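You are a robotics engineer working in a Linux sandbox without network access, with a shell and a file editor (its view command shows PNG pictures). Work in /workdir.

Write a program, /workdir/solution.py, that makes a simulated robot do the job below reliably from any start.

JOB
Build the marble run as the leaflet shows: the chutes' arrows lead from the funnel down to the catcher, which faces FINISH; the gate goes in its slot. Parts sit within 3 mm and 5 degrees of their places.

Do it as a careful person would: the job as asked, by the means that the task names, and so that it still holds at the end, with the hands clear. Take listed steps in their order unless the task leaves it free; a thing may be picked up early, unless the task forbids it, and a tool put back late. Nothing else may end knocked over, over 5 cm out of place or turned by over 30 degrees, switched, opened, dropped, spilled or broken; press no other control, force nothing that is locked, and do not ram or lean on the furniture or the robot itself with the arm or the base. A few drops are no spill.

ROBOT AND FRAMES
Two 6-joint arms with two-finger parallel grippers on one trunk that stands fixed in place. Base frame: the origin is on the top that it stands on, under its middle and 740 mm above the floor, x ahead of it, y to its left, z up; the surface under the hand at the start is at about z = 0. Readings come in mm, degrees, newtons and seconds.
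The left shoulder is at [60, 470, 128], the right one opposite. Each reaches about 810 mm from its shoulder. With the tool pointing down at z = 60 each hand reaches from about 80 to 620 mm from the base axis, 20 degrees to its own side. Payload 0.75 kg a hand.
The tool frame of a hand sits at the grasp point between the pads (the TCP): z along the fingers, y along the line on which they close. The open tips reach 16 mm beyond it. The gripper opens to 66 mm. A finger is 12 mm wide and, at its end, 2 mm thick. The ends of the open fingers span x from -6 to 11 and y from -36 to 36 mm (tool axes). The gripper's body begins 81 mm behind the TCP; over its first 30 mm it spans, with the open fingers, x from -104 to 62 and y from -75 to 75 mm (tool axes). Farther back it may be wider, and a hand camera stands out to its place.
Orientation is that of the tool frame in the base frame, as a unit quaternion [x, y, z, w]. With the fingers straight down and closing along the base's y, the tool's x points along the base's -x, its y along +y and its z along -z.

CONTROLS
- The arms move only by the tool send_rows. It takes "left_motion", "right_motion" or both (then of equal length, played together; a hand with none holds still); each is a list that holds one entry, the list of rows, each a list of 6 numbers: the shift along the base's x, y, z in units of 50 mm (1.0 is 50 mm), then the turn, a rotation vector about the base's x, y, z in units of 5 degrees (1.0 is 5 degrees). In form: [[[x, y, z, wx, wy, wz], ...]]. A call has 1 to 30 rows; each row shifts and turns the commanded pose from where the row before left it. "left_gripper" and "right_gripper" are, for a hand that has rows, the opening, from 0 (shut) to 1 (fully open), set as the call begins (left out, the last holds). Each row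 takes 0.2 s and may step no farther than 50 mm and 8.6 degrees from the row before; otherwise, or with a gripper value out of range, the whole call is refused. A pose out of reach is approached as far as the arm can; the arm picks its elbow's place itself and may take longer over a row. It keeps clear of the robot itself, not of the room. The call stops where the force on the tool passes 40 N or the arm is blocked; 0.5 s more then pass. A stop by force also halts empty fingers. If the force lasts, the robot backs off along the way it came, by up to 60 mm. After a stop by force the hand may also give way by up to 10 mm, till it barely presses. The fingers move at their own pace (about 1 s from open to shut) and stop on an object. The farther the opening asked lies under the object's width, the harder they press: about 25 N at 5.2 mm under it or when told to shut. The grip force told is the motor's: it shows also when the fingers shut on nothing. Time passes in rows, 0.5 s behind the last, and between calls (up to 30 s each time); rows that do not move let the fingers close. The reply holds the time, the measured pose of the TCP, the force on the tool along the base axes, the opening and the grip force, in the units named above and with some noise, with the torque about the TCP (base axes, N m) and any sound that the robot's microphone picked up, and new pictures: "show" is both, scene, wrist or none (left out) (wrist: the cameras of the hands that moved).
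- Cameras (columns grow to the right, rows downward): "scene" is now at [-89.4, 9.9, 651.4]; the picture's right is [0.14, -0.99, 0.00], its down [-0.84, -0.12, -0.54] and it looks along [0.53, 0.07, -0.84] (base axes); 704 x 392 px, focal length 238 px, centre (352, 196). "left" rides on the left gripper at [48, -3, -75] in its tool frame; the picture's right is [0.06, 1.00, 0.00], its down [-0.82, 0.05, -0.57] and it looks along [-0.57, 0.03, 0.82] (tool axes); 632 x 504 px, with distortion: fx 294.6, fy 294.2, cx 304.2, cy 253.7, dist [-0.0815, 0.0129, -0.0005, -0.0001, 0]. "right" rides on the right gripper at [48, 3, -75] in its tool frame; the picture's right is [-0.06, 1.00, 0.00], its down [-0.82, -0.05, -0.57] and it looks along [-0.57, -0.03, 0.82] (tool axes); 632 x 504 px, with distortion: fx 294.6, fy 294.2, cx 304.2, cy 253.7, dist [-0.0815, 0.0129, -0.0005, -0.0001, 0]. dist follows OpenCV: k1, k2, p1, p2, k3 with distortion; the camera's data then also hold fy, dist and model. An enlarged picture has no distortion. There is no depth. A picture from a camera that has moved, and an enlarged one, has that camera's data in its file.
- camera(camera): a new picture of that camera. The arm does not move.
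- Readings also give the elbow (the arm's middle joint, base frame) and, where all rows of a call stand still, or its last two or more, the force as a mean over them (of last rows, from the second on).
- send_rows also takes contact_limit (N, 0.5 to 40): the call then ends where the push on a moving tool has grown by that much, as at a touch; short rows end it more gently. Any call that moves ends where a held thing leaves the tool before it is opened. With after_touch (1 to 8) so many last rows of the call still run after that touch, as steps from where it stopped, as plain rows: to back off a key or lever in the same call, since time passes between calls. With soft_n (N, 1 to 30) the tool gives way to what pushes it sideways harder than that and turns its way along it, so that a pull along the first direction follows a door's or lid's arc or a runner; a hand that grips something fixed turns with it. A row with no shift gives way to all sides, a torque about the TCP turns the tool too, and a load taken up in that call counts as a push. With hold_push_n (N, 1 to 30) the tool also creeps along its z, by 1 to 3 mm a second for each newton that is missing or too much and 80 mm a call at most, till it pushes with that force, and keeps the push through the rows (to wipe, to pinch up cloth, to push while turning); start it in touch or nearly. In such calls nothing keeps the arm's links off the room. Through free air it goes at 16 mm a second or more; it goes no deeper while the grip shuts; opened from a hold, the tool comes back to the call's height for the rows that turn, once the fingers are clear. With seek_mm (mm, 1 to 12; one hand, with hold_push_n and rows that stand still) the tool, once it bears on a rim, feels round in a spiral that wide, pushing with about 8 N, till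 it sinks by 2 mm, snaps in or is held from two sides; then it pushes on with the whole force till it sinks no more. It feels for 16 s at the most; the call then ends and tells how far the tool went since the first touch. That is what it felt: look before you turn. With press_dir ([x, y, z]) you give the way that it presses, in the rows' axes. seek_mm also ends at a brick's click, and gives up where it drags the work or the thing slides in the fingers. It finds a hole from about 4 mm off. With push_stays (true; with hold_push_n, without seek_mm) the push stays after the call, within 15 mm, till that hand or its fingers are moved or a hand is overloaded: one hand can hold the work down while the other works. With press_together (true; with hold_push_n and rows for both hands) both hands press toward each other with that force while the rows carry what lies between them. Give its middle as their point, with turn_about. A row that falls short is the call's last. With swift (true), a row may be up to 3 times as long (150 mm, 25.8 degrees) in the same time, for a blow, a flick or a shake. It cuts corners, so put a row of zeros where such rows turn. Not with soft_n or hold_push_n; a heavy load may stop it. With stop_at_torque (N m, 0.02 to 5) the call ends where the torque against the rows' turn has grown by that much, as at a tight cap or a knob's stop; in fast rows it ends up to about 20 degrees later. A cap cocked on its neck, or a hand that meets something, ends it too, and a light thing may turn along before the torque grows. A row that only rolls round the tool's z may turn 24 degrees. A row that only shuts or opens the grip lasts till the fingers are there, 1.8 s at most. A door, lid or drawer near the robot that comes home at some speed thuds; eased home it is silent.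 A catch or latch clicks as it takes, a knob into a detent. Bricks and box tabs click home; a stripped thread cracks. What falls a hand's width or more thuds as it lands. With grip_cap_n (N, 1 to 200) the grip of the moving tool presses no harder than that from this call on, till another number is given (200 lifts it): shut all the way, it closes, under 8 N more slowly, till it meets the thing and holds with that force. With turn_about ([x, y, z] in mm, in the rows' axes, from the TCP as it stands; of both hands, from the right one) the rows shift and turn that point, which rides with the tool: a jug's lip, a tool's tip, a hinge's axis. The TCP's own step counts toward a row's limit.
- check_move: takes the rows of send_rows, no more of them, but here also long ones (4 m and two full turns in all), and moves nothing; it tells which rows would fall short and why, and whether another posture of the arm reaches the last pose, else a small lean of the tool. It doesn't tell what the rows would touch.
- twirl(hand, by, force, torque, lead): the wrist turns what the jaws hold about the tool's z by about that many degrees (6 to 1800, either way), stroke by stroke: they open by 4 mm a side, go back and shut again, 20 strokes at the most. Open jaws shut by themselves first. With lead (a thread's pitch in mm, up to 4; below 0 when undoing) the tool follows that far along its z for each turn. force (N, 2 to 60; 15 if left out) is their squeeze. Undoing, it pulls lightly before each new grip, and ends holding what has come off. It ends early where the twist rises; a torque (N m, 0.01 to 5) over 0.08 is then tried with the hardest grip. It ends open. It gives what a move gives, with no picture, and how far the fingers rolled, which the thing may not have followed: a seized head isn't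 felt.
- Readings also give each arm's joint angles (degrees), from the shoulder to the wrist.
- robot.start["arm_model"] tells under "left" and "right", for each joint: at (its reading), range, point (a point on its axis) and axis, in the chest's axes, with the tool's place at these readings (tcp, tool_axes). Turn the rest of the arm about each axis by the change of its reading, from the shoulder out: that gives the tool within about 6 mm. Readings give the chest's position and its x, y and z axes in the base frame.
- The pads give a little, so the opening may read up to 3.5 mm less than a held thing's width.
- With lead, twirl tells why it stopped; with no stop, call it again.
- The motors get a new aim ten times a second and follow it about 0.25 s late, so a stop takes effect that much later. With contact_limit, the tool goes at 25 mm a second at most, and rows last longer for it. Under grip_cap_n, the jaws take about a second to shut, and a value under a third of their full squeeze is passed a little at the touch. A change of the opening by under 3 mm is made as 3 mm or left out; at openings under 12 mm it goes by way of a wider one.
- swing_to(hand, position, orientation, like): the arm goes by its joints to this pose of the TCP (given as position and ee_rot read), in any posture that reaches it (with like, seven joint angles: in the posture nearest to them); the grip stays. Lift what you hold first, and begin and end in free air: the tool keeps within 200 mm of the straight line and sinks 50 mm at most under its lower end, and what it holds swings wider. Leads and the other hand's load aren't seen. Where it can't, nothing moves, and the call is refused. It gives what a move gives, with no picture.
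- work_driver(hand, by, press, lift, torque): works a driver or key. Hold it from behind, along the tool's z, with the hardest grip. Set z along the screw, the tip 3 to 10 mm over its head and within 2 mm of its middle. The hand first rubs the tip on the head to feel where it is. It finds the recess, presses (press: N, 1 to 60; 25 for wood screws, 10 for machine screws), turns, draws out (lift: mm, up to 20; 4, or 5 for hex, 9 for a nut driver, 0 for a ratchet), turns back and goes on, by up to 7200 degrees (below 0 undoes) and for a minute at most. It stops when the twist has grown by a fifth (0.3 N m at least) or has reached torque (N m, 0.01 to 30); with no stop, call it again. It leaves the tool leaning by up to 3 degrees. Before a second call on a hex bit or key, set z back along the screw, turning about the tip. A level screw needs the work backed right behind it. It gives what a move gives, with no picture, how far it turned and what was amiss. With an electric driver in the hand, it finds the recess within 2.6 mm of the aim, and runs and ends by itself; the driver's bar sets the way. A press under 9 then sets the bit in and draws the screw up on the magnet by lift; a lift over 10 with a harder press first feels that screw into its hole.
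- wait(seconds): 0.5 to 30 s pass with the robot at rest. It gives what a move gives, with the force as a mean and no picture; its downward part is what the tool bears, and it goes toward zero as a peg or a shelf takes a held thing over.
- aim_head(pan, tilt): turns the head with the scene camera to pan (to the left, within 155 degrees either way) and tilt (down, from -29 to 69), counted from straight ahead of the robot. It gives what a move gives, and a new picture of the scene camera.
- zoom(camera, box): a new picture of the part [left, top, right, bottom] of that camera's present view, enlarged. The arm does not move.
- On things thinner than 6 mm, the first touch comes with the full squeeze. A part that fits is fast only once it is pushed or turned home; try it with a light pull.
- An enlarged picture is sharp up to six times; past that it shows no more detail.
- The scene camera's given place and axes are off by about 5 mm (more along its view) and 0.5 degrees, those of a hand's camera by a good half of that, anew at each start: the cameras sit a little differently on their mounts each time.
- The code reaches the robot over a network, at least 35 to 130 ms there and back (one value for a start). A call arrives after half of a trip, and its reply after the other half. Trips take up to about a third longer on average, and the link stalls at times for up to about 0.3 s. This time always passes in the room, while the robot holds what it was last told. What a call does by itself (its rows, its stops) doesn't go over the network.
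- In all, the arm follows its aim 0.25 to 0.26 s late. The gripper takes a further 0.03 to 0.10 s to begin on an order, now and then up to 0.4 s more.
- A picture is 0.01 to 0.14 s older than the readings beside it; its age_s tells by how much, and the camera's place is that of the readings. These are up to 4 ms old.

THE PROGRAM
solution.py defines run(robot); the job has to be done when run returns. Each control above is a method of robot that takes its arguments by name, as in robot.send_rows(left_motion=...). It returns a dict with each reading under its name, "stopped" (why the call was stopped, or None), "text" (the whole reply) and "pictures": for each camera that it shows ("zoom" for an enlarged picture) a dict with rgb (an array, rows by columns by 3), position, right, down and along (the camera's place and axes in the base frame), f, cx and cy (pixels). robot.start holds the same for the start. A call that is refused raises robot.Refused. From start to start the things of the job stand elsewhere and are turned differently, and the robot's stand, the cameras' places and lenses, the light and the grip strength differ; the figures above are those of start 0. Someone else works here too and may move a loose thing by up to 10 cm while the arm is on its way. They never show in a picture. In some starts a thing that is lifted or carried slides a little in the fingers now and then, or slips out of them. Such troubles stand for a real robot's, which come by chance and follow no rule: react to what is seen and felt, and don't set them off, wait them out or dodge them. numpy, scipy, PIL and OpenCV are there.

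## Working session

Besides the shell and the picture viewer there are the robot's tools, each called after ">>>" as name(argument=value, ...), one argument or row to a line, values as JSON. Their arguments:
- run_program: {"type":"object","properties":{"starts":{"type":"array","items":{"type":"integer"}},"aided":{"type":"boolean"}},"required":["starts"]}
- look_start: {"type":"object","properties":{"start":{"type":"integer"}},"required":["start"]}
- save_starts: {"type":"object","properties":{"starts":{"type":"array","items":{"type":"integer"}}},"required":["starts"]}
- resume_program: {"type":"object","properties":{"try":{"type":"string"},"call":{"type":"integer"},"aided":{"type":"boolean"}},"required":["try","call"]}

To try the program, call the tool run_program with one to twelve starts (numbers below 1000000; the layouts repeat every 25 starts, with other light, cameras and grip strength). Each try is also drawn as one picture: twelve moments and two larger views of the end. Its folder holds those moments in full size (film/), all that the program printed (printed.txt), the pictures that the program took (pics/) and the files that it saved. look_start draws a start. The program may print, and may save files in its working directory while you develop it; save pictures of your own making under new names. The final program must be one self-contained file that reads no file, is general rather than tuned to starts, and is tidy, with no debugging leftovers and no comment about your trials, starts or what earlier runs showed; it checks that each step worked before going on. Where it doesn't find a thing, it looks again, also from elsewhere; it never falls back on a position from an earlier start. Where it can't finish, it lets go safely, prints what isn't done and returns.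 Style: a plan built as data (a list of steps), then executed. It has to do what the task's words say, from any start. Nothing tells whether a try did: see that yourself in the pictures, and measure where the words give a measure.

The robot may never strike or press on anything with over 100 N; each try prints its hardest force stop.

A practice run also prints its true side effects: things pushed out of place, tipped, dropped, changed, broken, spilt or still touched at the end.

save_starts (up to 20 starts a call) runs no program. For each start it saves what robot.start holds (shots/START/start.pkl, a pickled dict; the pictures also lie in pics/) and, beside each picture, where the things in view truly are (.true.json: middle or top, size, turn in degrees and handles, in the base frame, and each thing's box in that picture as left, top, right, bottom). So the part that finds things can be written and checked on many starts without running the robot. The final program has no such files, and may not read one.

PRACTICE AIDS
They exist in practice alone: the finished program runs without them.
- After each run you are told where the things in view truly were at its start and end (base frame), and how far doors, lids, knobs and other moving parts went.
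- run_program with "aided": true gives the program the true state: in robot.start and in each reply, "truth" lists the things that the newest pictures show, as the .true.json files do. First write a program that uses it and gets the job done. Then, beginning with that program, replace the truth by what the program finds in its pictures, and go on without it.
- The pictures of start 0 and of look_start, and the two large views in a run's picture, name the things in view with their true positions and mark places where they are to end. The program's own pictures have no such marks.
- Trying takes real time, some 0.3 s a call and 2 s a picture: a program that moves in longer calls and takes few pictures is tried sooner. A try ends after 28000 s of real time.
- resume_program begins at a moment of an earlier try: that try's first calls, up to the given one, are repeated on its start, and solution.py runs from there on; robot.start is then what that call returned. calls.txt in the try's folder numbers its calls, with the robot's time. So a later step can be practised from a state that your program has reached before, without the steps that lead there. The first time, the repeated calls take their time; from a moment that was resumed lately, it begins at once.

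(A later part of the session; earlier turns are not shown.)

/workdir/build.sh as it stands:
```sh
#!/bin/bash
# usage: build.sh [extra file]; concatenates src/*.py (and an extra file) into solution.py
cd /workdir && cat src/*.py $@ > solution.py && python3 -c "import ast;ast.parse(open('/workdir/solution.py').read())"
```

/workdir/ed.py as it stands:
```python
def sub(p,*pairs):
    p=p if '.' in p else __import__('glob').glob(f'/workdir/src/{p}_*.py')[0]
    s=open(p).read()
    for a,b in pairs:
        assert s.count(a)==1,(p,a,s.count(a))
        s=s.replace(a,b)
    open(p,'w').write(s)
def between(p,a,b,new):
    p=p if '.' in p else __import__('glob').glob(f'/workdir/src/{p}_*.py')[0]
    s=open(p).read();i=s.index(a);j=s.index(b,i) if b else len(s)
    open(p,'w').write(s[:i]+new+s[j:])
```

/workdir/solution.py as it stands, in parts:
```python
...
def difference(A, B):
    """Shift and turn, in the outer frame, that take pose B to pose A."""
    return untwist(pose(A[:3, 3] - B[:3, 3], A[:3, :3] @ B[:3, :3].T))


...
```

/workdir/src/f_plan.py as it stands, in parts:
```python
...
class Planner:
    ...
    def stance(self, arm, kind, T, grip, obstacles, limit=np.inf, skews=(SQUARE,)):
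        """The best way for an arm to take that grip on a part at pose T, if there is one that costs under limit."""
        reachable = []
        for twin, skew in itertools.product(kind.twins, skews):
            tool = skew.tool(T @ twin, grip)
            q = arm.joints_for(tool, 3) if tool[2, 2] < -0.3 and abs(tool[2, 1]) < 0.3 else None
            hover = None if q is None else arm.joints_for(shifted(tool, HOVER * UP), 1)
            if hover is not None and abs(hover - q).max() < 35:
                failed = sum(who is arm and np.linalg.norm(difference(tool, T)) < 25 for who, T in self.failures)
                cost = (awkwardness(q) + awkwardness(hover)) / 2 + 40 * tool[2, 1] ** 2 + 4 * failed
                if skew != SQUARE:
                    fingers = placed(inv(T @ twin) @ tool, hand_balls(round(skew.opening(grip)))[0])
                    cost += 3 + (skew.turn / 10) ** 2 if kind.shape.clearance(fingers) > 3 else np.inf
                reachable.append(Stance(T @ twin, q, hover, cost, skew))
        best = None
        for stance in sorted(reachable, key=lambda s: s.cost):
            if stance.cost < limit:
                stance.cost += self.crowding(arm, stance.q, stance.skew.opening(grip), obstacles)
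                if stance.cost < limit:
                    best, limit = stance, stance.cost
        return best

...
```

```bash
cd /workdir && python3 - <<'E'
from ed import *
sub('f',('''np.linalg.norm(difference(tool, T)) < 25 for who, T in self.failures)''','''np.linalg.norm(difference(tool, at)) < 25 for who, at in self.failures)'''))
E
./build.sh && awk 'length > 120' solution.py | wc -l && cat src/g_build.py
```

```text
0

# ---------------------------------------------------------------- the job

@dataclass(frozen=True)
class Step:
    """A part, its storey, and its socket or the sockets that it runs from and to.

    In mm: rise is its height over the storey's floor and entry how deep it goes in; it has to be within play of
    its place before it is lowered, and to end no more than slack above it.
    """
    kind: str
    storey: int
    sockets: str
    rise: float = 0.0
    entry: float = SPIGOT
    play: float = 0.8
    slack: float = 1.7

    def goal(self):
        """The part's pose in the board's frame. What stands on one socket faces FINISH, at the board's -x edge."""
        ends = np.array([SOCKETS[name] for name in self.sockets])
        yaw = heading(ends[-1] - ends[0]) if len(ends) > 1 else 180
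        return pose((*ends.mean(0), SOCKET_TOP - SPIGOT + STOREY * self.storey + self.rise), rot("z", yaw))

    def __str__(self):
        return f"{self.kind} on {' to '.join(self.sockets)}, storey {self.storey}"


# Socket A is the one by FINISH, B the one beside it, and C the far one.
PLAN = [
    Step("catcher", 0, "A"), Step("column", 0, "B"), Step("column", 0, "C"),
    Step("blue chute", 1, "CA"), Step("column", 1, "B"),
    Step("red chute", 2, "BC"), Step("column", 2, "A"),
    Step("purple chute", 3, "AB"), Step("column", 3, "C"),
    Step("green chute", 4, "CA"),
    Step("gate", 4, "CA", rise=SLOT_FLOOR, entry=12.0, play=0.5, slack=2.2), Step("funnel", 5, "C"),
]


def supports(step):
    """The steps whose parts this step's part stands on."""
    earlier = [other for other in PLAN[:PLAN.index(step)] if not other.rise]
    return {[other for other in earlier if socket in other.sockets][-1] for socket in step.sockets if step.storey}


class Builder:
    def __init__(self, robot):
        self.robot, self.bench = robot, Bench(make_kinds())
        self.arms = [Arm(robot, side) for side in ("left", "right")]
        self.planner, self.done, self.board_seen = Planner(self.bench, self.arms), {}, None

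    def pending(self):
        return [step for step in PLAN if step not in self.done]

    # ---- getting about

    def travel(self, arm, goal, **options):
        """Take an arm to a posture, with the other arm out of its way."""
        for other in self.arms:
            if other is not arm and other.q[0] * other.park[0] < -200:
                other.follow(self.planner.path(other, other.park * [0, 1, 1, 1, 1, 1]))
        arm.follow(self.planner.path(arm, goal), **options)

    def view_from(self, arm, q):
        """What the hand's camera sees from a posture, or None where no clear path leads there."""
        with suppress(NoPath):
            self.travel(arm, q, opening=66, show="wrist")
            return arm.look()

    def park(self):
        """Swing both arms out of the scene camera's view."""
        for arm in self.arms:
            if abs(arm.q - arm.park).max() > 4 and self.bench.board is None:
                arm.follow([np.r_[arm.q[0], arm.park[1:5], arm.q[5]], arm.park])
            elif abs(arm.q - arm.park).max() > 4:
                arm.follow(self.planner.path(arm, arm.park))

    # ---- taking stock

    def scene(self, pan, tilt):
        """A sharp picture of the whole view of the scene camera, put together from enlarged tiles."""
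        height, width = self.robot.aim_head(pan=pan, tilt=tilt)["pictures"]["scene"]["rgb"].shape[:2]
        w, h = width // 4, height // 4
        tiles = [[self.robot.zoom(camera="scene", box=[i * w, j * h, (i + 1) * w, (j + 1) * h])["pictures"]["zoom"]
                  for i in range(4)] for j in range(4)]
        return View({**tiles[0][0], "rgb": np.vstack([np.hstack([tile["rgb"] for tile in row]) for row in tiles])})

    def missing(self):
        """How many parts of each kind are neither built in nor known to lie where they can be got at."""
        names = [step.kind for step in self.pending()]
        counts = {name: names.count(name) - sum(part.of_use for part in self.bench.loose(name)) for name in names}
        return {name: count for name, count in counts.items() if count > 0}

    def find_missing(self, view, doubted=()):
        for name, count in self.missing().items():
            places = [self.bench.board @ step.goal() for step in self.pending()
                      if step.kind == name and self.done and supports(step) <= set(self.done)]
            self.bench.find(view, self.bench.kinds[name], count, places, doubted)

    def check_built(self, view):
        """Strike out the steps whose parts are seen to be gone."""
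        for step in reversed(PLAN):
            part = self.done.get(step)
            if part and not any(step in supports(other) for other in self.done):
                fit = sight(view, part.kind, [(part.T, (2, 2, 2, 1, 1, 2))], self.bench.others(part))
                if fit.count > 40 and fit.match < 0.35:
                    self.bench.parts.remove(self.done.pop(step))

    def survey(self):
        """Take stock anew with the scene camera. Parts that it cannot see are taken to be where they last were."""
        bench = self.bench
        self.park()
        for pan, tilt in ((0, 60), (-15, 52), (15, 66)):
            bench.view = self.scene(pan, tilt)
            if bench.find_board(bench.view):
                break
        else:
            raise Trouble("the board is not to be seen")
        if bench.leaflet is None:
            bench.find_surroundings(bench.view)
        before, bench.parts = bench.loose(), list(self.done.values())
        self.check_built(bench.view)
        self.find_missing(bench.view, bench.vacated)
        for part in before:
            if part.kind.name in self.missing() and part.apart_from(bench.parts, bench.view):
                bench.parts.append(part)
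        bench.find_clutter(bench.view)

    def look_about(self):
        """Search with the hands' cameras, where a part was last and where the scene camera does not see."""
        bench = self.bench
        lost = [(*part.middle[:2], PLATE + 12) for part in bench.vacated if part.kind.name in self.missing()]
        places, looks = np.vstack([*lost[-1:], bench.unseen_places()]), 0
        while self.missing() and len(places) and looks < 30:
            target, places = places[0], places[1:]
            options = [(arm, q) for arm in self.arms for q in self.planner.viewpoints(arm, target, 6)[:1]]
            view = options and self.view_from(*min(options, key=lambda option: awkwardness(option[1])))
            if view:
                looks += 1
                self.find_missing(view)
                central = np.linalg.norm(view.pixels(places) - view.centre, axis=1) < 0.7 * view.f[0]
                close = np.linalg.norm(places - view.T[:3, 3], axis=1) < 340
                places = places[~(central & close & view.sees(places, bench.fixtures() + bench.others()))]

    def calibrate(self, arm):
        """Learn, from sights of the board and of the fingers, where the hand truly is for given readings."""
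        bench, spread = self.bench, np.array([22, 22, 8, 3, 3, 3])
        postures = self.planner.varied_viewpoints(arm, bench.board[:3, 3] + (PLATE + 1) * UP, 7)
        for view in filter(None, (self.view_from(arm, q) for q in postures)):
            fit = Fit(bench.board)
            for shrink in (1, 0.5, 0.25):
                if fit.match < 0.8:
                    narrower = shrink * spread / (1 + len(arm.sights))
                    closer = locate(view, bench.board_shape, fit.T, narrower, bench.others())
                    fit = max(fit, closer, key=lambda f: f.match)
            if fit.match > 0.6:
                arm.learn_errors(view, bench.board, fit)
                view.balance(fit.T, bench.others())
                arm.gain = view.gain
        if len(arm.sights) < 4:
            raise Trouble(f"the {arm.side} camera does not find the board")
        for opening, spread in ((66, 1.5), (36, 1)):
            if opening < 66:
                arm.set_fingers(opening, show="wrist")
            view = arm.look()
            view.blockers = []
            fit = locate(view, make_fingers(round(arm.gap, 1)), arm.tool, spread * np.array([1, 1, 1, 0.1, 0.1, 0.1]))
            if fit.match > 0.6:
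                arm.adopt(arm.errors, inv(fit.T) @ view.T)

    # ---- close looks

    def sight_loose(self, view, part, T, first):
        """The pose of a loose part near T, or None. It also settles which way a chute's arrow points."""
        spreads = [loosely(T, 5, 1.5, 0.5, 3), loosely(T, 8, 4, 4, 8)] if first else [loosely(T, 1.5, 1.5, 0.5, 1.5)]
        ways = [T, T @ pose(R=rot("z", 180))] if "chute" in part.kind.name else [T]
        fits = [sight(view.near, part.kind, [(way, spread) for spread in spreads], self.bench.others(part))
                for way in ways]
        fit = fits[-1] if fits[-1].match > fits[0].match + 0.02 else fits[0]
        return fit.T if fit.match > 0.5 else None

    def sight_held(self, arm, view):
        """See how the part sits in the fingers now."""
        if not arm.holds():
            raise Trouble(f"the {arm.held.kind.name} is not in the fingers")
        square, last = arm.tool @ arm.grip.squared(arm.hold), arm.tool @ arm.hold
        R = np.square(arm.hold[:3, :3].T)
        guesses = [(T, np.sqrt(np.r_[R @ np.square(shift), R @ np.square(turn)])) for T, shift, turn in (
            (square, (1, 0.4, 1), (0.5, 1.5, 0.5)), (last, (2, 1, 2), (3, 3, 3)),
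            (shifted(square, -8 * UP), (6, 1, 6), (3, 8, 3)), (shifted(last, -12 * UP), (9, 2, 9), (8, 16, 8)))]
        fit = sight(view.near, arm.held.kind, guesses)
        if fit.match < 0.5:
            raise Trouble(f"the {arm.held.kind.name} sits askew in the fingers")
        arm.hold = inv(arm.tool) @ fit.T
        return fit.T

    def sight_place(self, view, move, step, T):
        """The place for a move's part, which is now at pose T, as this view and the last ones show the marble run."""
        bench, part, below = self.bench, move.part, [self.done[other] for other in supports(step)]
        blockers = [(part.kind.shape, T)]
        blockers += [(other.kind.shape, other.T) for other in bench.loose() if other is not part]
        for spread in np.outer((1, 3), (1.5, 1.5, 1.5, 0.3, 0.3, 0.3)):
            fit = locate(view, bench.structure(), self.board_seen, spread, blockers)
            if fit.match > 0.6 or fit.count < 15:
                if below:
                    fit = refine(view.near, bench.structure(below), fit.T, fit.T, (0.5, 0.5, 0.3, 0.1, 0.1, 0.2),
                                 bench.others(part, *below) + blockers[:1], (2, 2) if view.near is view else (4, 3, 2))
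                self.board_seen = fit.T
                return fit.T @ inv(bench.board) @ move.put.T
        raise Trouble("the marble run is not as it was")

    # ---- handling

    def take(self, move):
        """Pick a part up; tells False where it lies otherwise than the move was planned for."""
        arm, part, grip, T, skew = move.arm, move.part, move.grip, move.take.T, move.take.skew
        self.travel(arm, move.take.hover, opening=skew.opening(grip), show="wrist")
        for turn in itertools.count():
            view = arm.look(part)
            T = self.sight_loose(view, part, T, first=not turn)
            if T is None:
                self.bench.forget(part)
                if turn or not self.bench.find(view, part.kind, 1):
                    raise Trouble(f"the {part.kind.name} is not where it was")
                return False
            part.T, tool = T, skew.tool(T, grip)
            if np.linalg.norm(difference(T, move.take.T)) > (25 if turn else 14):
                if turn:
                    arm.rise(HOVER)
                return False
            if turn and np.linalg.norm(difference(arm.tool, tool)[:3]) < 1.8 + 0.4 * turn:
                break
            if turn == 8:
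                raise Trouble(f"the {arm.side} hand does not get to the {part.kind.name}")
            way = [] if turn else [shifted(tool, (HOVER - 12) * UP), *grip.way_in(tool)]
            arm.reach(*way, tool, pace=12, show="wrist")
        arm.set_fingers(0)
        arm.held, arm.grip, arm.hold = part, grip, grip.squared(inv(arm.tool) @ T)
        arm.rise(HOVER - 6)
        if not arm.holds():
            raise Trouble(f"the {part.kind.name} is not in the fingers")
        return True

    def let_go(self, arm, **options):
        arm.held.T, arm.held = arm.tool @ arm.hold, None
        arm.relax()
        arm.set_fingers(arm.grip.opening)
        for T in arm.grip.way_in(arm.tool)[-1:]:
            arm.reach(T, pace=12)
        arm.rise(HOVER - 6, **options)

    def has_room(self, arm, tool):
        q = arm.joints_for(tool)
        return q is not None and self.planner.crowding(arm, q, arm.gap, self.bench.obstacles(without=arm.held)) < np.inf

    def set_down(self, arm, stance):
        """Put the held part on the top: as planned or, where it has slid too far for that, as it hangs."""
        self.travel(arm, stance.hover, show="wrist")
        try:
            self.sight_held(arm, arm.look())
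        except Trouble:
            if not arm.holds():
                raise
        tool = stance.T @ inv(arm.hold)
        if not self.has_room(arm, tool):
            tool = arm.tool_at(stance.q)
            tool = shifted(tool, UP * max(-moved(tool @ arm.hold, arm.held.kind.shape.corners())[:, 2].min(), 2))
        arm.reach(shifted(tool, 14 * UP), pace=12)
        arm.press(shifted(tool, -3 * UP))
        self.let_go(arm)

    def line_up(self, move, step, aside):
        """Bring the held part just over its place, or so far aside of it; returns the tool's pose to seat it."""
        arm, kind = move.arm, move.part.kind
        for turn in range(9):
            view = arm.look()
            T = self.sight_held(arm, view)
            place = self.sight_place(view, move, step, T) @ pose((aside, 0, 0))
            tool, miss = place @ inv(arm.hold), moved(T, kind.feet) - moved(place, kind.feet)
            if np.linalg.norm(miss[:, :2], axis=1).max() < step.play + 0.1 * turn and miss[:, 2].max() < step.entry + 9:
                break
            if not self.has_room(arm, tool):
                raise Trouble(f"the {kind.name} has slid too far in the fingers")
            heights = (step.entry + 18, step.entry + 5) if miss[:, 2].min() > step.entry + 22 else (step.entry + 4.5,)
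            arm.reach(*[shifted(tool, height * UP) for height in heights], pace=10, show="wrist")
        return tool

    def press_home(self, move, step, tool):
        """Lower the held part into its place, harder if it sticks on the way, and tell whether it may be let go.

        A soft arm that is aimed far down also pushes outward, so the harder press is aimed a little inward.
        """
        arm, feet = move.arm, move.part.kind.feet
        gently, harder = [(step.entry - 3) * UP, -5 * UP], [-14 * UP + 4 * arm.inward(tool)]
        for shifts, slack in ((gently, step.slack), (harder, 0.4 * step.entry)):
            arm.press(*[shifted(tool, shift) for shift in shifts], show="wrist")
            view = arm.look()
            T = self.sight_held(arm, view)
            place = self.sight_place(view, move, step, T)
            miss, tool = moved(T, feet) - moved(place, feet), place @ inv(arm.hold)
            if np.linalg.norm(miss[:, :2], axis=1).max() > 3.5 or miss[:, 2].min() > step.entry - 2:
                break
            if miss[:, 2].max() < slack:
                return True
        arm.reach(shifted(arm.tool, (step.entry + 8) * UP), pace=8, show="wrist")
        return False

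    def seat(self, move, step):
        """Put the held part in its place, let go, and see that it stays there."""
        arm, part, self.board_seen = move.arm, move.part, self.bench.board
        self.travel(arm, move.put.hover, show="wrist")
        if not any(self.press_home(move, step, self.line_up(move, step, aside)) for aside in (0, 1.2, -1.2, 2.4, -2.4)):
            raise Trouble(f"the {step.kind} does not go in")
        self.let_go(arm, show="wrist")
        view = arm.look(part)
        place = self.sight_place(view, move, step, part.T)
        guesses = [(place, (0.7, 0.7, 1.5, 1, 1, 1)), (place, (3, 3, 4, 5, 5, 5))]
        fit = sight(view.near, part.kind, guesses, self.bench.others(part))
        if fit.match < 0.5:
            self.bench.parts.remove(part)
            raise Trouble(f"the {step.kind} has not stayed in its place")
        off = untwist(inv(place) @ fit.T)
        if np.linalg.norm(off[:2]) < 2.2 and off[2] < step.slack + 0.5 and np.linalg.norm(off[3:]) < 3.5:
            part.T, part.seated, self.done[step] = move.put.T, True, part
        else:
            part.T = fit.T

    # ---- carrying the plan out

    def next_move(self, step):
        """The move that best furthers a step: of its part, or else of a part that is in the way."""
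        bench = self.bench
        parts = bench.loose(step.kind)
        goals = [bench.board @ other.goal() for other in self.pending() if other.kind == step.kind]

        def strain(part, T):
            shoulder = min((arm.shoulder for arm in self.arms), key=lambda p: np.linalg.norm(p - part.middle))
            return np.linalg.norm((T[:3, 3] - shoulder)[:2]) ** 3

        def total_strain(part):
            rest = [other for other in parts if other is not part]
            return min(sum(map(strain, (part, *order), goals)) for order in itertools.permutations(rest))

        best = None
        for part in sorted(parts, key=lambda part: (not bench.over_board(part.middle, 10), total_strain(part))):
            move = self.planner.move(part, goals[0])
            if move and (best is None or move.cost < best.cost - 5):
                best = move
            if best and (best.cost < 6 or bench.over_board(best.part.middle, 10)):
                break
        near = [other for other in bench.loose() if other not in parts and (bench.over_board(other.middle, 10) or any(
            np.linalg.norm(other.middle - part.middle) < other.kind.radius + part.kind.radius + 30 for part in parts))]
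        for other in near:
            best = best or self.planner.aside(other)
        if best is None:
            for part in parts:
                part.of_use = False
            raise Trouble(f"there is no {step.kind} within reach")
        return best

    def advance(self, step):
        """Make one move towards a step."""
        move = self.next_move(step)
        stance = move.take
        try:
            if self.take(move):
                stance = move.put
                if move.final:
                    self.seat(move, step)
                else:
                    self.set_down(move.arm, move.put)
        except Trouble:
            self.planner.failures.append((move.arm, stance.T @ move.grip.T))
            raise

    def free_hands(self):
        """Set down what is still held, and draw the hands up from wherever they were stopped."""
        for arm in self.arms:
            if arm.held and not arm.holds():
                arm.held.T = arm.tool @ arm.hold
                self.bench.parts.remove(arm.held)
                self.bench.vacated.append(Part(arm.held.kind, shifted(arm.held.T, 100 * UP)))
                arm.held = None
            if arm.tool[2, 3] < 260 and abs(arm.q[1:5] - arm.park[1:5]).max() > 4:
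                arm.rise(30)
            if arm.held:
                move = self.planner.aside(arm.held, {(arm, arm.grip): Stance(arm.tool @ arm.hold, arm.q, arm.q, 0)})
                if move is None:
                    raise Trouble(f"there is no room to set the {arm.held.kind.name} down")
                self.set_down(arm, move.put)

    def take_stock(self):
        """Get to know where everything is, and where the hands truly are."""
        self.free_hands()
        self.survey()
        for arm in self.arms:
            if len(arm.sights) < 4:
                self.calibrate(arm)
        self.bench.base = pose(np.mean([arm.base[:3, 3] for arm in self.arms], axis=0))
        self.look_about()
        self.bench.vacated = []

    def build(self):
        """Work through the plan, and take stock at the start, after each trouble and at the end."""
        troubles, sure = 0, False
        for _ in range(5 * len(PLAN)):
            try:
                if not sure or not self.pending():
                    self.take_stock()
                    sure = True
                if not self.pending():
                    return
                self.advance(self.pending()[0])
            except Trouble as trouble:
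                print("Trouble:", trouble)
                troubles, sure = troubles + 1, False
                if troubles > 14:
                    return

    def finish(self):
        """Leave the hands empty and clear."""
        for _ in range(3):
            try:
                self.free_hands()
                return self.park()
            except Trouble as trouble:
                print("Trouble:", trouble)


def run(robot):
    builder = Builder(robot)
    builder.build()
    builder.finish()
    for step in builder.pending():
        print("Not done:", step)
    if not builder.pending():
        print("The marble run is built.")
```

>>> run_program(
  starts=[400,401,402,403,404,405],
)

```text
start 400: the program ran to its end; ended at 669 s after 263 calls; force stops 0; side effects: none; picture: runs/035_start400/film.png
truly, at the start (base frame, mm): tower column middle [65.0, -96.0, 20.0], turned -37.0 degrees; tower column middle [355.0, -368.0, 20.0], turned -68.0 degrees; tower column middle [453.0, -132.0, 20.0], turned 96.0 degrees; tower column middle [249.0, 216.0, 20.0], turned 168.0 degrees; tower column middle [54.0, 186.0, 20.0], turned -160.0 degrees; marble chute middle [509.0, 296.0, 20.0], turned -178.0 degrees; marble chute middle [370.0, -233.0, 20.0], turned -101.0 degrees; marble chute middle [589.0, 427.0, 20.0], turned 83.0 degrees; marble chute middle [533.0, -359.0, 20.0], turned -102.0 degrees; marble catcher middle [273.0, 313.0, 20.0], turned 65.0 degrees; start funnel middle [217.0, 481.0, 16.0], turned -163.0 degrees; start gate middle [471.0, -371.0, 7.0], turned 110.0 degrees; marble run board middle [335.0, 30.0, 16.0], turned -90.0 degrees; marble run leaflet middle [592.0, -6.0, 133.0], turned -89.0 degrees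; gate rest middle [451.0, -339.0, 8.0], turned -120.0 degrees
truly, at the end (base frame, mm): tower column middle [417.0, 28.0, 139.0], turned 38.0 degrees; tower column middle [305.0, -35.0, 43.0], turned -51.0 degrees; tower column middle [305.0, -36.0, 75.0], turned 95.0 degrees; tower column middle [418.0, 30.0, 43.0], turned 171.0 degrees; tower column middle [306.0, 94.0, 107.0], turned -115.0 degrees; marble chute middle [361.0, 62.0, 75.0], turned 150.0 degrees; marble chute middle [361.0, -3.0, 107.0], turned 30.0 degrees; marble chute middle [305.0, 29.0, 139.0], turned -90.0 degrees; marble chute middle [361.0, 61.0, 171.0], turned 150.0 degrees; marble catcher middle [288.0, 95.0, 43.0], turned -180.0 degrees; start funnel middle [417.0, 28.0, 199.0], turned -82.0 degrees; start gate middle [361.0, 61.0, 181.0], turned 150.0 degrees; medium spacer middle [275.0, 700.0, 12.0], turned -90.0 degrees; long spacer middle [275.0, 760.0, 17.0], turned -90.0 degrees; thumb nut middle [305.0, 635.0, 7.0], turned -90.0 degrees; short spacer middle [335.0, 700.0, 6.0], turned -90.0 degrees
The marble run is built.

start 401: the program ran to its end; ended at 583 s after 238 calls; force stops 0; side effects: none; picture: runs/035_start401/film.png
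truly, at the start (base frame, mm): tower column middle [166.0, -375.0, 20.0], turned 64.0 degrees; tower column middle [476.0, -562.0, 20.0], turned -34.0 degrees; tower column middle [401.0, -542.0, 20.0], turned 163.0 degrees; tower column middle [441.0, -84.0, 20.0], turned -44.0 degrees; tower column middle [105.0, -201.0, 20.0], turned -97.0 degrees; marble chute middle [358.0, 174.0, 20.0], turned 81.0 degrees; marble chute middle [308.0, -432.0, 20.0], turned 81.0 degrees; marble chute middle [378.0, 12.0, 20.0], turned 6.0 degrees; marble chute middle [386.0, -393.0, 20.0], turned 82.0 degrees; marble catcher middle [168.0, 15.0, 20.0], turned 95.0 degrees; start funnel middle [256.0, 188.0, 16.0], turned -159.0 degrees; start gate middle [231.0, -437.0, 7.0], turned -143.0 degrees; output pointer middle [365.0, 493.0, 5.0], turned -90.0 degrees; crank handle middle [335.0, 425.0, 13.0], turned -90.0 degrees; short spacer middle [285.0, 500.0, 6.0], turned -90.0 degrees; hand crank middle [365.0, 598.0, 11.0], turned -90.0 degrees
truly, at the end (base frame, mm): tower column middle [255.0, -105.0, 107.0], turned 95.0 degrees; tower column middle [255.0, -234.0, 75.0], turned 40.0 degrees; tower column middle [368.0, -170.0, 43.0], turned -136.0 degrees; tower column middle [255.0, -235.0, 43.0], turned -134.0 degrees; tower column middle [368.0, -170.0, 139.0], turned -142.0 degrees; marble chute middle [311.0, -137.0, 75.0], turned 150.0 degrees; marble chute middle [311.0, -202.0, 107.0], turned 30.0 degrees; marble chute middle [255.0, -170.0, 139.0], turned -90.0 degrees; marble chute middle [312.0, -137.0, 171.0], turned 150.0 degrees; marble catcher middle [238.0, -105.0, 43.0], turned -180.0 degrees; start funnel middle [368.0, -170.0, 199.0], turned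 -69.0 degrees; start gate middle [313.0, -137.0, 181.0], turned 150.0 degrees; short spacer middle [225.0, 620.0, 6.0], turned -90.0 degrees; long spacer middle [225.0, 560.0, 17.0], turned -90.0 degrees; thumb nut middle [285.0, 620.0, 7.0], turned -90.0 degrees; gate rest middle [305.0, -595.0, 8.0], turned -90.0 degrees
The marble run is built.

start 402: the program ran to its end; ended at 633 s after 245 calls; force stops 0; side effects: none; picture: runs/035_start402/film.png
truly, at the start (base frame, mm): tower column middle [229.0, -151.0, 20.0], turned -97.0 degrees; tower column middle [144.0, -144.0, 20.0], turned 151.0 degrees; tower column middle [431.0, -319.0, 20.0], turned -82.0 degrees; tower column middle [352.0, 489.0, 20.0], turned 8.0 degrees; tower column middle [432.0, 556.0, 20.0], turned -161.0 degrees; marble chute middle [110.0, 109.0, 20.0], turned 165.0 degrees; marble chute middle [259.0, -409.0, 20.0], turned -68.0 degrees; marble chute middle [454.0, 357.0, 20.0], turned -102.0 degrees; marble chute middle [367.0, -207.0, 20.0], turned -24.0 degrees; marble catcher middle [196.0, 232.0, 20.0], turned -38.0 degrees; start funnel middle [246.0, 367.0, 16.0], turned -7.0 degrees; start gate middle [295.0, -126.0, 7.0], turned 25.0 degrees; marble run board middle [335.0, 30.0, 16.0], turned -90.0 degrees; marble run leaflet middle [622.0, 31.0, 133.0], turned -87.0 degrees; gate rest middle [355.0, -395.0, 8.0], turned -90.0 degrees
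truly, at the end (base frame, mm): tower column middle [305.0, -35.0, 75.0], turned -113.0 degrees; tower column middle [418.0, 30.0, 139.0], turned 180.0 degrees; tower column middle [305.0, -35.0, 43.0], turned -53.0 degrees; tower column middle [305.0, 95.0, 107.0], turned -38.0 degrees; tower column middle [418.0, 30.0, 43.0], turned -116.0 degrees; marble chute middle [361.0, 63.0, 75.0], turned 150.0 degrees; marble chute middle [362.0, -2.0, 107.0], turned 30.0 degrees; marble chute middle [305.0, 30.0, 139.0], turned -90.0 degrees; marble chute middle [362.0, 62.0, 171.0], turned 150.0 degrees; marble catcher middle [288.0, 95.0, 43.0], turned -180.0 degrees; start funnel middle [418.0, 30.0, 199.0], turned 113.0 degrees; start gate middle [362.0, 62.0, 181.0], turned -30.0 degrees; medium spacer middle [275.0, 700.0, 12.0], turned -90.0 degrees; long spacer middle [275.0, 760.0, 17.0], turned -90.0 degrees; thumb nut middle [305.0, 635.0, 7.0], turned -90.0 degrees; short spacer middle [335.0, 700.0, 6.0], turned -90.0 degrees
The marble run is built.

start 403: the program ran to its end; ended at 575 s after 217 calls; force stops 0; side effects: none; picture: runs/035_start403/film.png
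truly, at the start (base frame, mm): tower column middle [320.0, -252.0, 20.0], turned -173.0 degrees; tower column middle [390.0, -186.0, 20.0], turned 85.0 degrees; tower column middle [63.0, -324.0, 20.0], turned 165.0 degrees; tower column middle [352.0, 411.0, 20.0], turned 136.0 degrees; tower column middle [239.0, 413.0, 20.0], turned -88.0 degrees; marble chute middle [230.0, 164.0, 20.0], turned 148.0 degrees; marble chute middle [225.0, -312.0, 20.0], turned 107.0 degrees; marble chute middle [450.0, 292.0, 20.0], turned 27.0 degrees; marble chute middle [417.0, -375.0, 20.0], turned -26.0 degrees; marble catcher middle [261.0, 304.0, 20.0], turned 121.0 degrees; start funnel middle [145.0, 281.0, 16.0], turned 59.0 degrees; start gate middle [20.0, -207.0, 7.0], turned -167.0 degrees; marble run leaflet middle [527.0, -45.0, 133.0], turned -89.0 degrees; marble run board middle [235.0, -70.0, 16.0], turned -90.0 degrees; crank handle middle [285.0, 525.0, 13.0], turned -90.0 degrees
truly, at the end (base frame, mm): tower column middle [205.0, -135.0, 43.0], turned -159.0 degrees; tower column middle [205.0, -135.0, 75.0], turned 44.0 degrees; tower column middle [318.0, -70.0, 43.0], turned 134.0 degrees; tower column middle [205.0, -5.0, 107.0], turned 90.0 degrees; tower column middle [318.0, -70.0, 139.0], turned 3.0 degrees; marble chute middle [261.0, -37.0, 75.0], turned 150.0 degrees; marble chute middle [261.0, -102.0, 107.0], turned 30.0 degrees; marble chute middle [205.0, -70.0, 139.0], turned -90.0 degrees; marble chute middle [261.0, -38.0, 171.0], turned 150.0 degrees; marble catcher middle [188.0, -5.0, 43.0], turned -180.0 degrees; start funnel middle [317.0, -70.0, 199.0], turned -150.0 degrees; start gate middle [261.0, -37.0, 181.0], turned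 149.0 degrees; long spacer middle [175.0, 660.0, 17.0], turned -90.0 degrees; medium spacer middle [175.0, 600.0, 12.0], turned -90.0 degrees; medium spacer middle [235.0, 660.0, 12.0], turned -90.0 degrees; short spacer middle [175.0, 720.0, 6.0], turned -90.0 degrees
The marble run is built.

start 404: the program ran to its end; ended at 666 s after 259 calls; force stops 0; side effects: none; picture: runs/035_start404/film.png
truly, at the start (base frame, mm): tower column middle [419.0, -474.0, 20.0], turned -111.0 degrees; tower column middle [277.0, -245.0, 20.0], turned 168.0 degrees; tower column middle [206.0, -332.0, 20.0], turned 6.0 degrees; tower column middle [242.0, 394.0, 20.0], turned -43.0 degrees; tower column middle [144.0, -11.0, 20.0], turned 75.0 degrees; marble chute middle [349.0, 166.0, 20.0], turned -90.0 degrees; marble chute middle [196.0, -477.0, 20.0], turned 94.0 degrees; marble chute middle [533.0, 278.0, 20.0], turned 53.0 degrees; marble chute middle [401.0, -331.0, 20.0], turned 76.0 degrees; marble catcher middle [198.0, 211.0, 20.0], turned -11.0 degrees; start funnel middle [405.0, 370.0, 16.0], turned -77.0 degrees; start gate middle [638.0, -347.0, 7.0], turned 91.0 degrees; marble run board middle [335.0, -70.0, 16.0], turned -90.0 degrees; marble run leaflet middle [573.0, -64.0, 133.0], turned -91.0 degrees; gate rest middle [355.0, -495.0, 8.0], turned -90.0 degrees
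truly, at the end (base frame, mm): tower column middle [305.0, -135.0, 75.0], turned -66.0 degrees; tower column middle [305.0, -135.0, 43.0], turned 6.0 degrees; tower column middle [306.0, -5.0, 107.0], turned -72.0 degrees; tower column middle [418.0, -71.0, 139.0], turned -75.0 degrees; marble chute middle [361.0, -38.0, 75.0], turned 150.0 degrees; marble chute middle [362.0, -103.0, 107.0], turned 30.0 degrees; marble chute middle [306.0, -71.0, 139.0], turned -90.0 degrees; marble chute middle [362.0, -38.0, 171.0], turned 150.0 degrees; marble catcher middle [288.0, -5.0, 43.0], turned -180.0 degrees; start funnel middle [419.0, -71.0, 199.0], turned 42.0 degrees; start gate middle [362.0, -39.0, 181.0], turned -30.0 degrees; long spacer middle [275.0, 660.0, 17.0], turned -90.0 degrees; medium spacer middle [275.0, 600.0, 12.0], turned -90.0 degrees; short spacer middle [275.0, 720.0, 6.0], turned -90.0 degrees; medium spacer middle [335.0, 660.0, 12.0], turned -90.0 degrees; short spacer middle [335.0, 600.0, 6.0], turned -90.0 degrees
The marble run is built.

start 405: the program ran to its end; ended at 610 s after 233 calls; force stops 0; side effects: none; picture: runs/035_start405/film.png
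truly, at the start (base frame, mm): tower column middle [474.0, -233.0, 20.0], turned 46.0 degrees; tower column middle [214.0, -387.0, 20.0], turned 26.0 degrees; tower column middle [557.0, -497.0, 20.0], turned 33.0 degrees; tower column middle [251.0, 99.0, 20.0], turned 34.0 degrees; tower column middle [140.0, 342.0, 20.0], turned -119.0 degrees; marble chute middle [342.0, 231.0, 20.0], turned -87.0 degrees; marble chute middle [338.0, -328.0, 20.0], turned 122.0 degrees; marble chute middle [525.0, 193.0, 20.0], turned 122.0 degrees; marble chute middle [518.0, -401.0, 20.0], turned -24.0 degrees; marble catcher middle [162.0, 88.0, 20.0], turned 169.0 degrees; start funnel middle [333.0, 448.0, 16.0], turned 7.0 degrees; start gate middle [168.0, -242.0, 7.0], turned 167.0 degrees; marble run board middle [335.0, -70.0, 16.0], turned -90.0 degrees; marble run leaflet middle [631.0, -121.0, 133.0], turned -91.0 degrees; gate rest middle [355.0, -495.0, 8.0], turned -90.0 degrees
truly, at the end (base frame, mm): tower column middle [305.0, -135.0, 43.0], turned 47.0 degrees; tower column middle [418.0, -70.0, 43.0], turned -35.0 degrees; tower column middle [305.0, -135.0, 75.0], turned 92.0 degrees; tower column middle [418.0, -70.0, 139.0], turned -12.0 degrees; tower column middle [305.0, -5.0, 107.0], turned 120.0 degrees; marble chute middle [361.0, -37.0, 75.0], turned 150.0 degrees; marble chute middle [361.0, -102.0, 107.0], turned 30.0 degrees; marble chute middle [305.0, -70.0, 139.0], turned -90.0 degrees; marble chute middle [362.0, -37.0, 171.0], turned 150.0 degrees; marble catcher middle [288.0, -5.0, 43.0], turned -180.0 degrees; start funnel middle [418.0, -70.0, 199.0], turned 112.0 degrees; start gate middle [362.0, -37.0, 181.0], turned -30.0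 degrees; long spacer middle [275.0, 660.0, 17.0], turned -90.0 degrees; medium spacer middle [275.0, 600.0, 12.0], turned -90.0 degrees; short spacer middle [275.0, 720.0, 6.0], turned -90.0 degrees; medium spacer middle [335.0, 660.0, 12.0], turned -90.0 degrees
The marble run is built.
```

```bash
cd /workdir && cp solution.py bak/solution_6.py && cp src/*.py bak/src_6/
```

```text
(no output)
```

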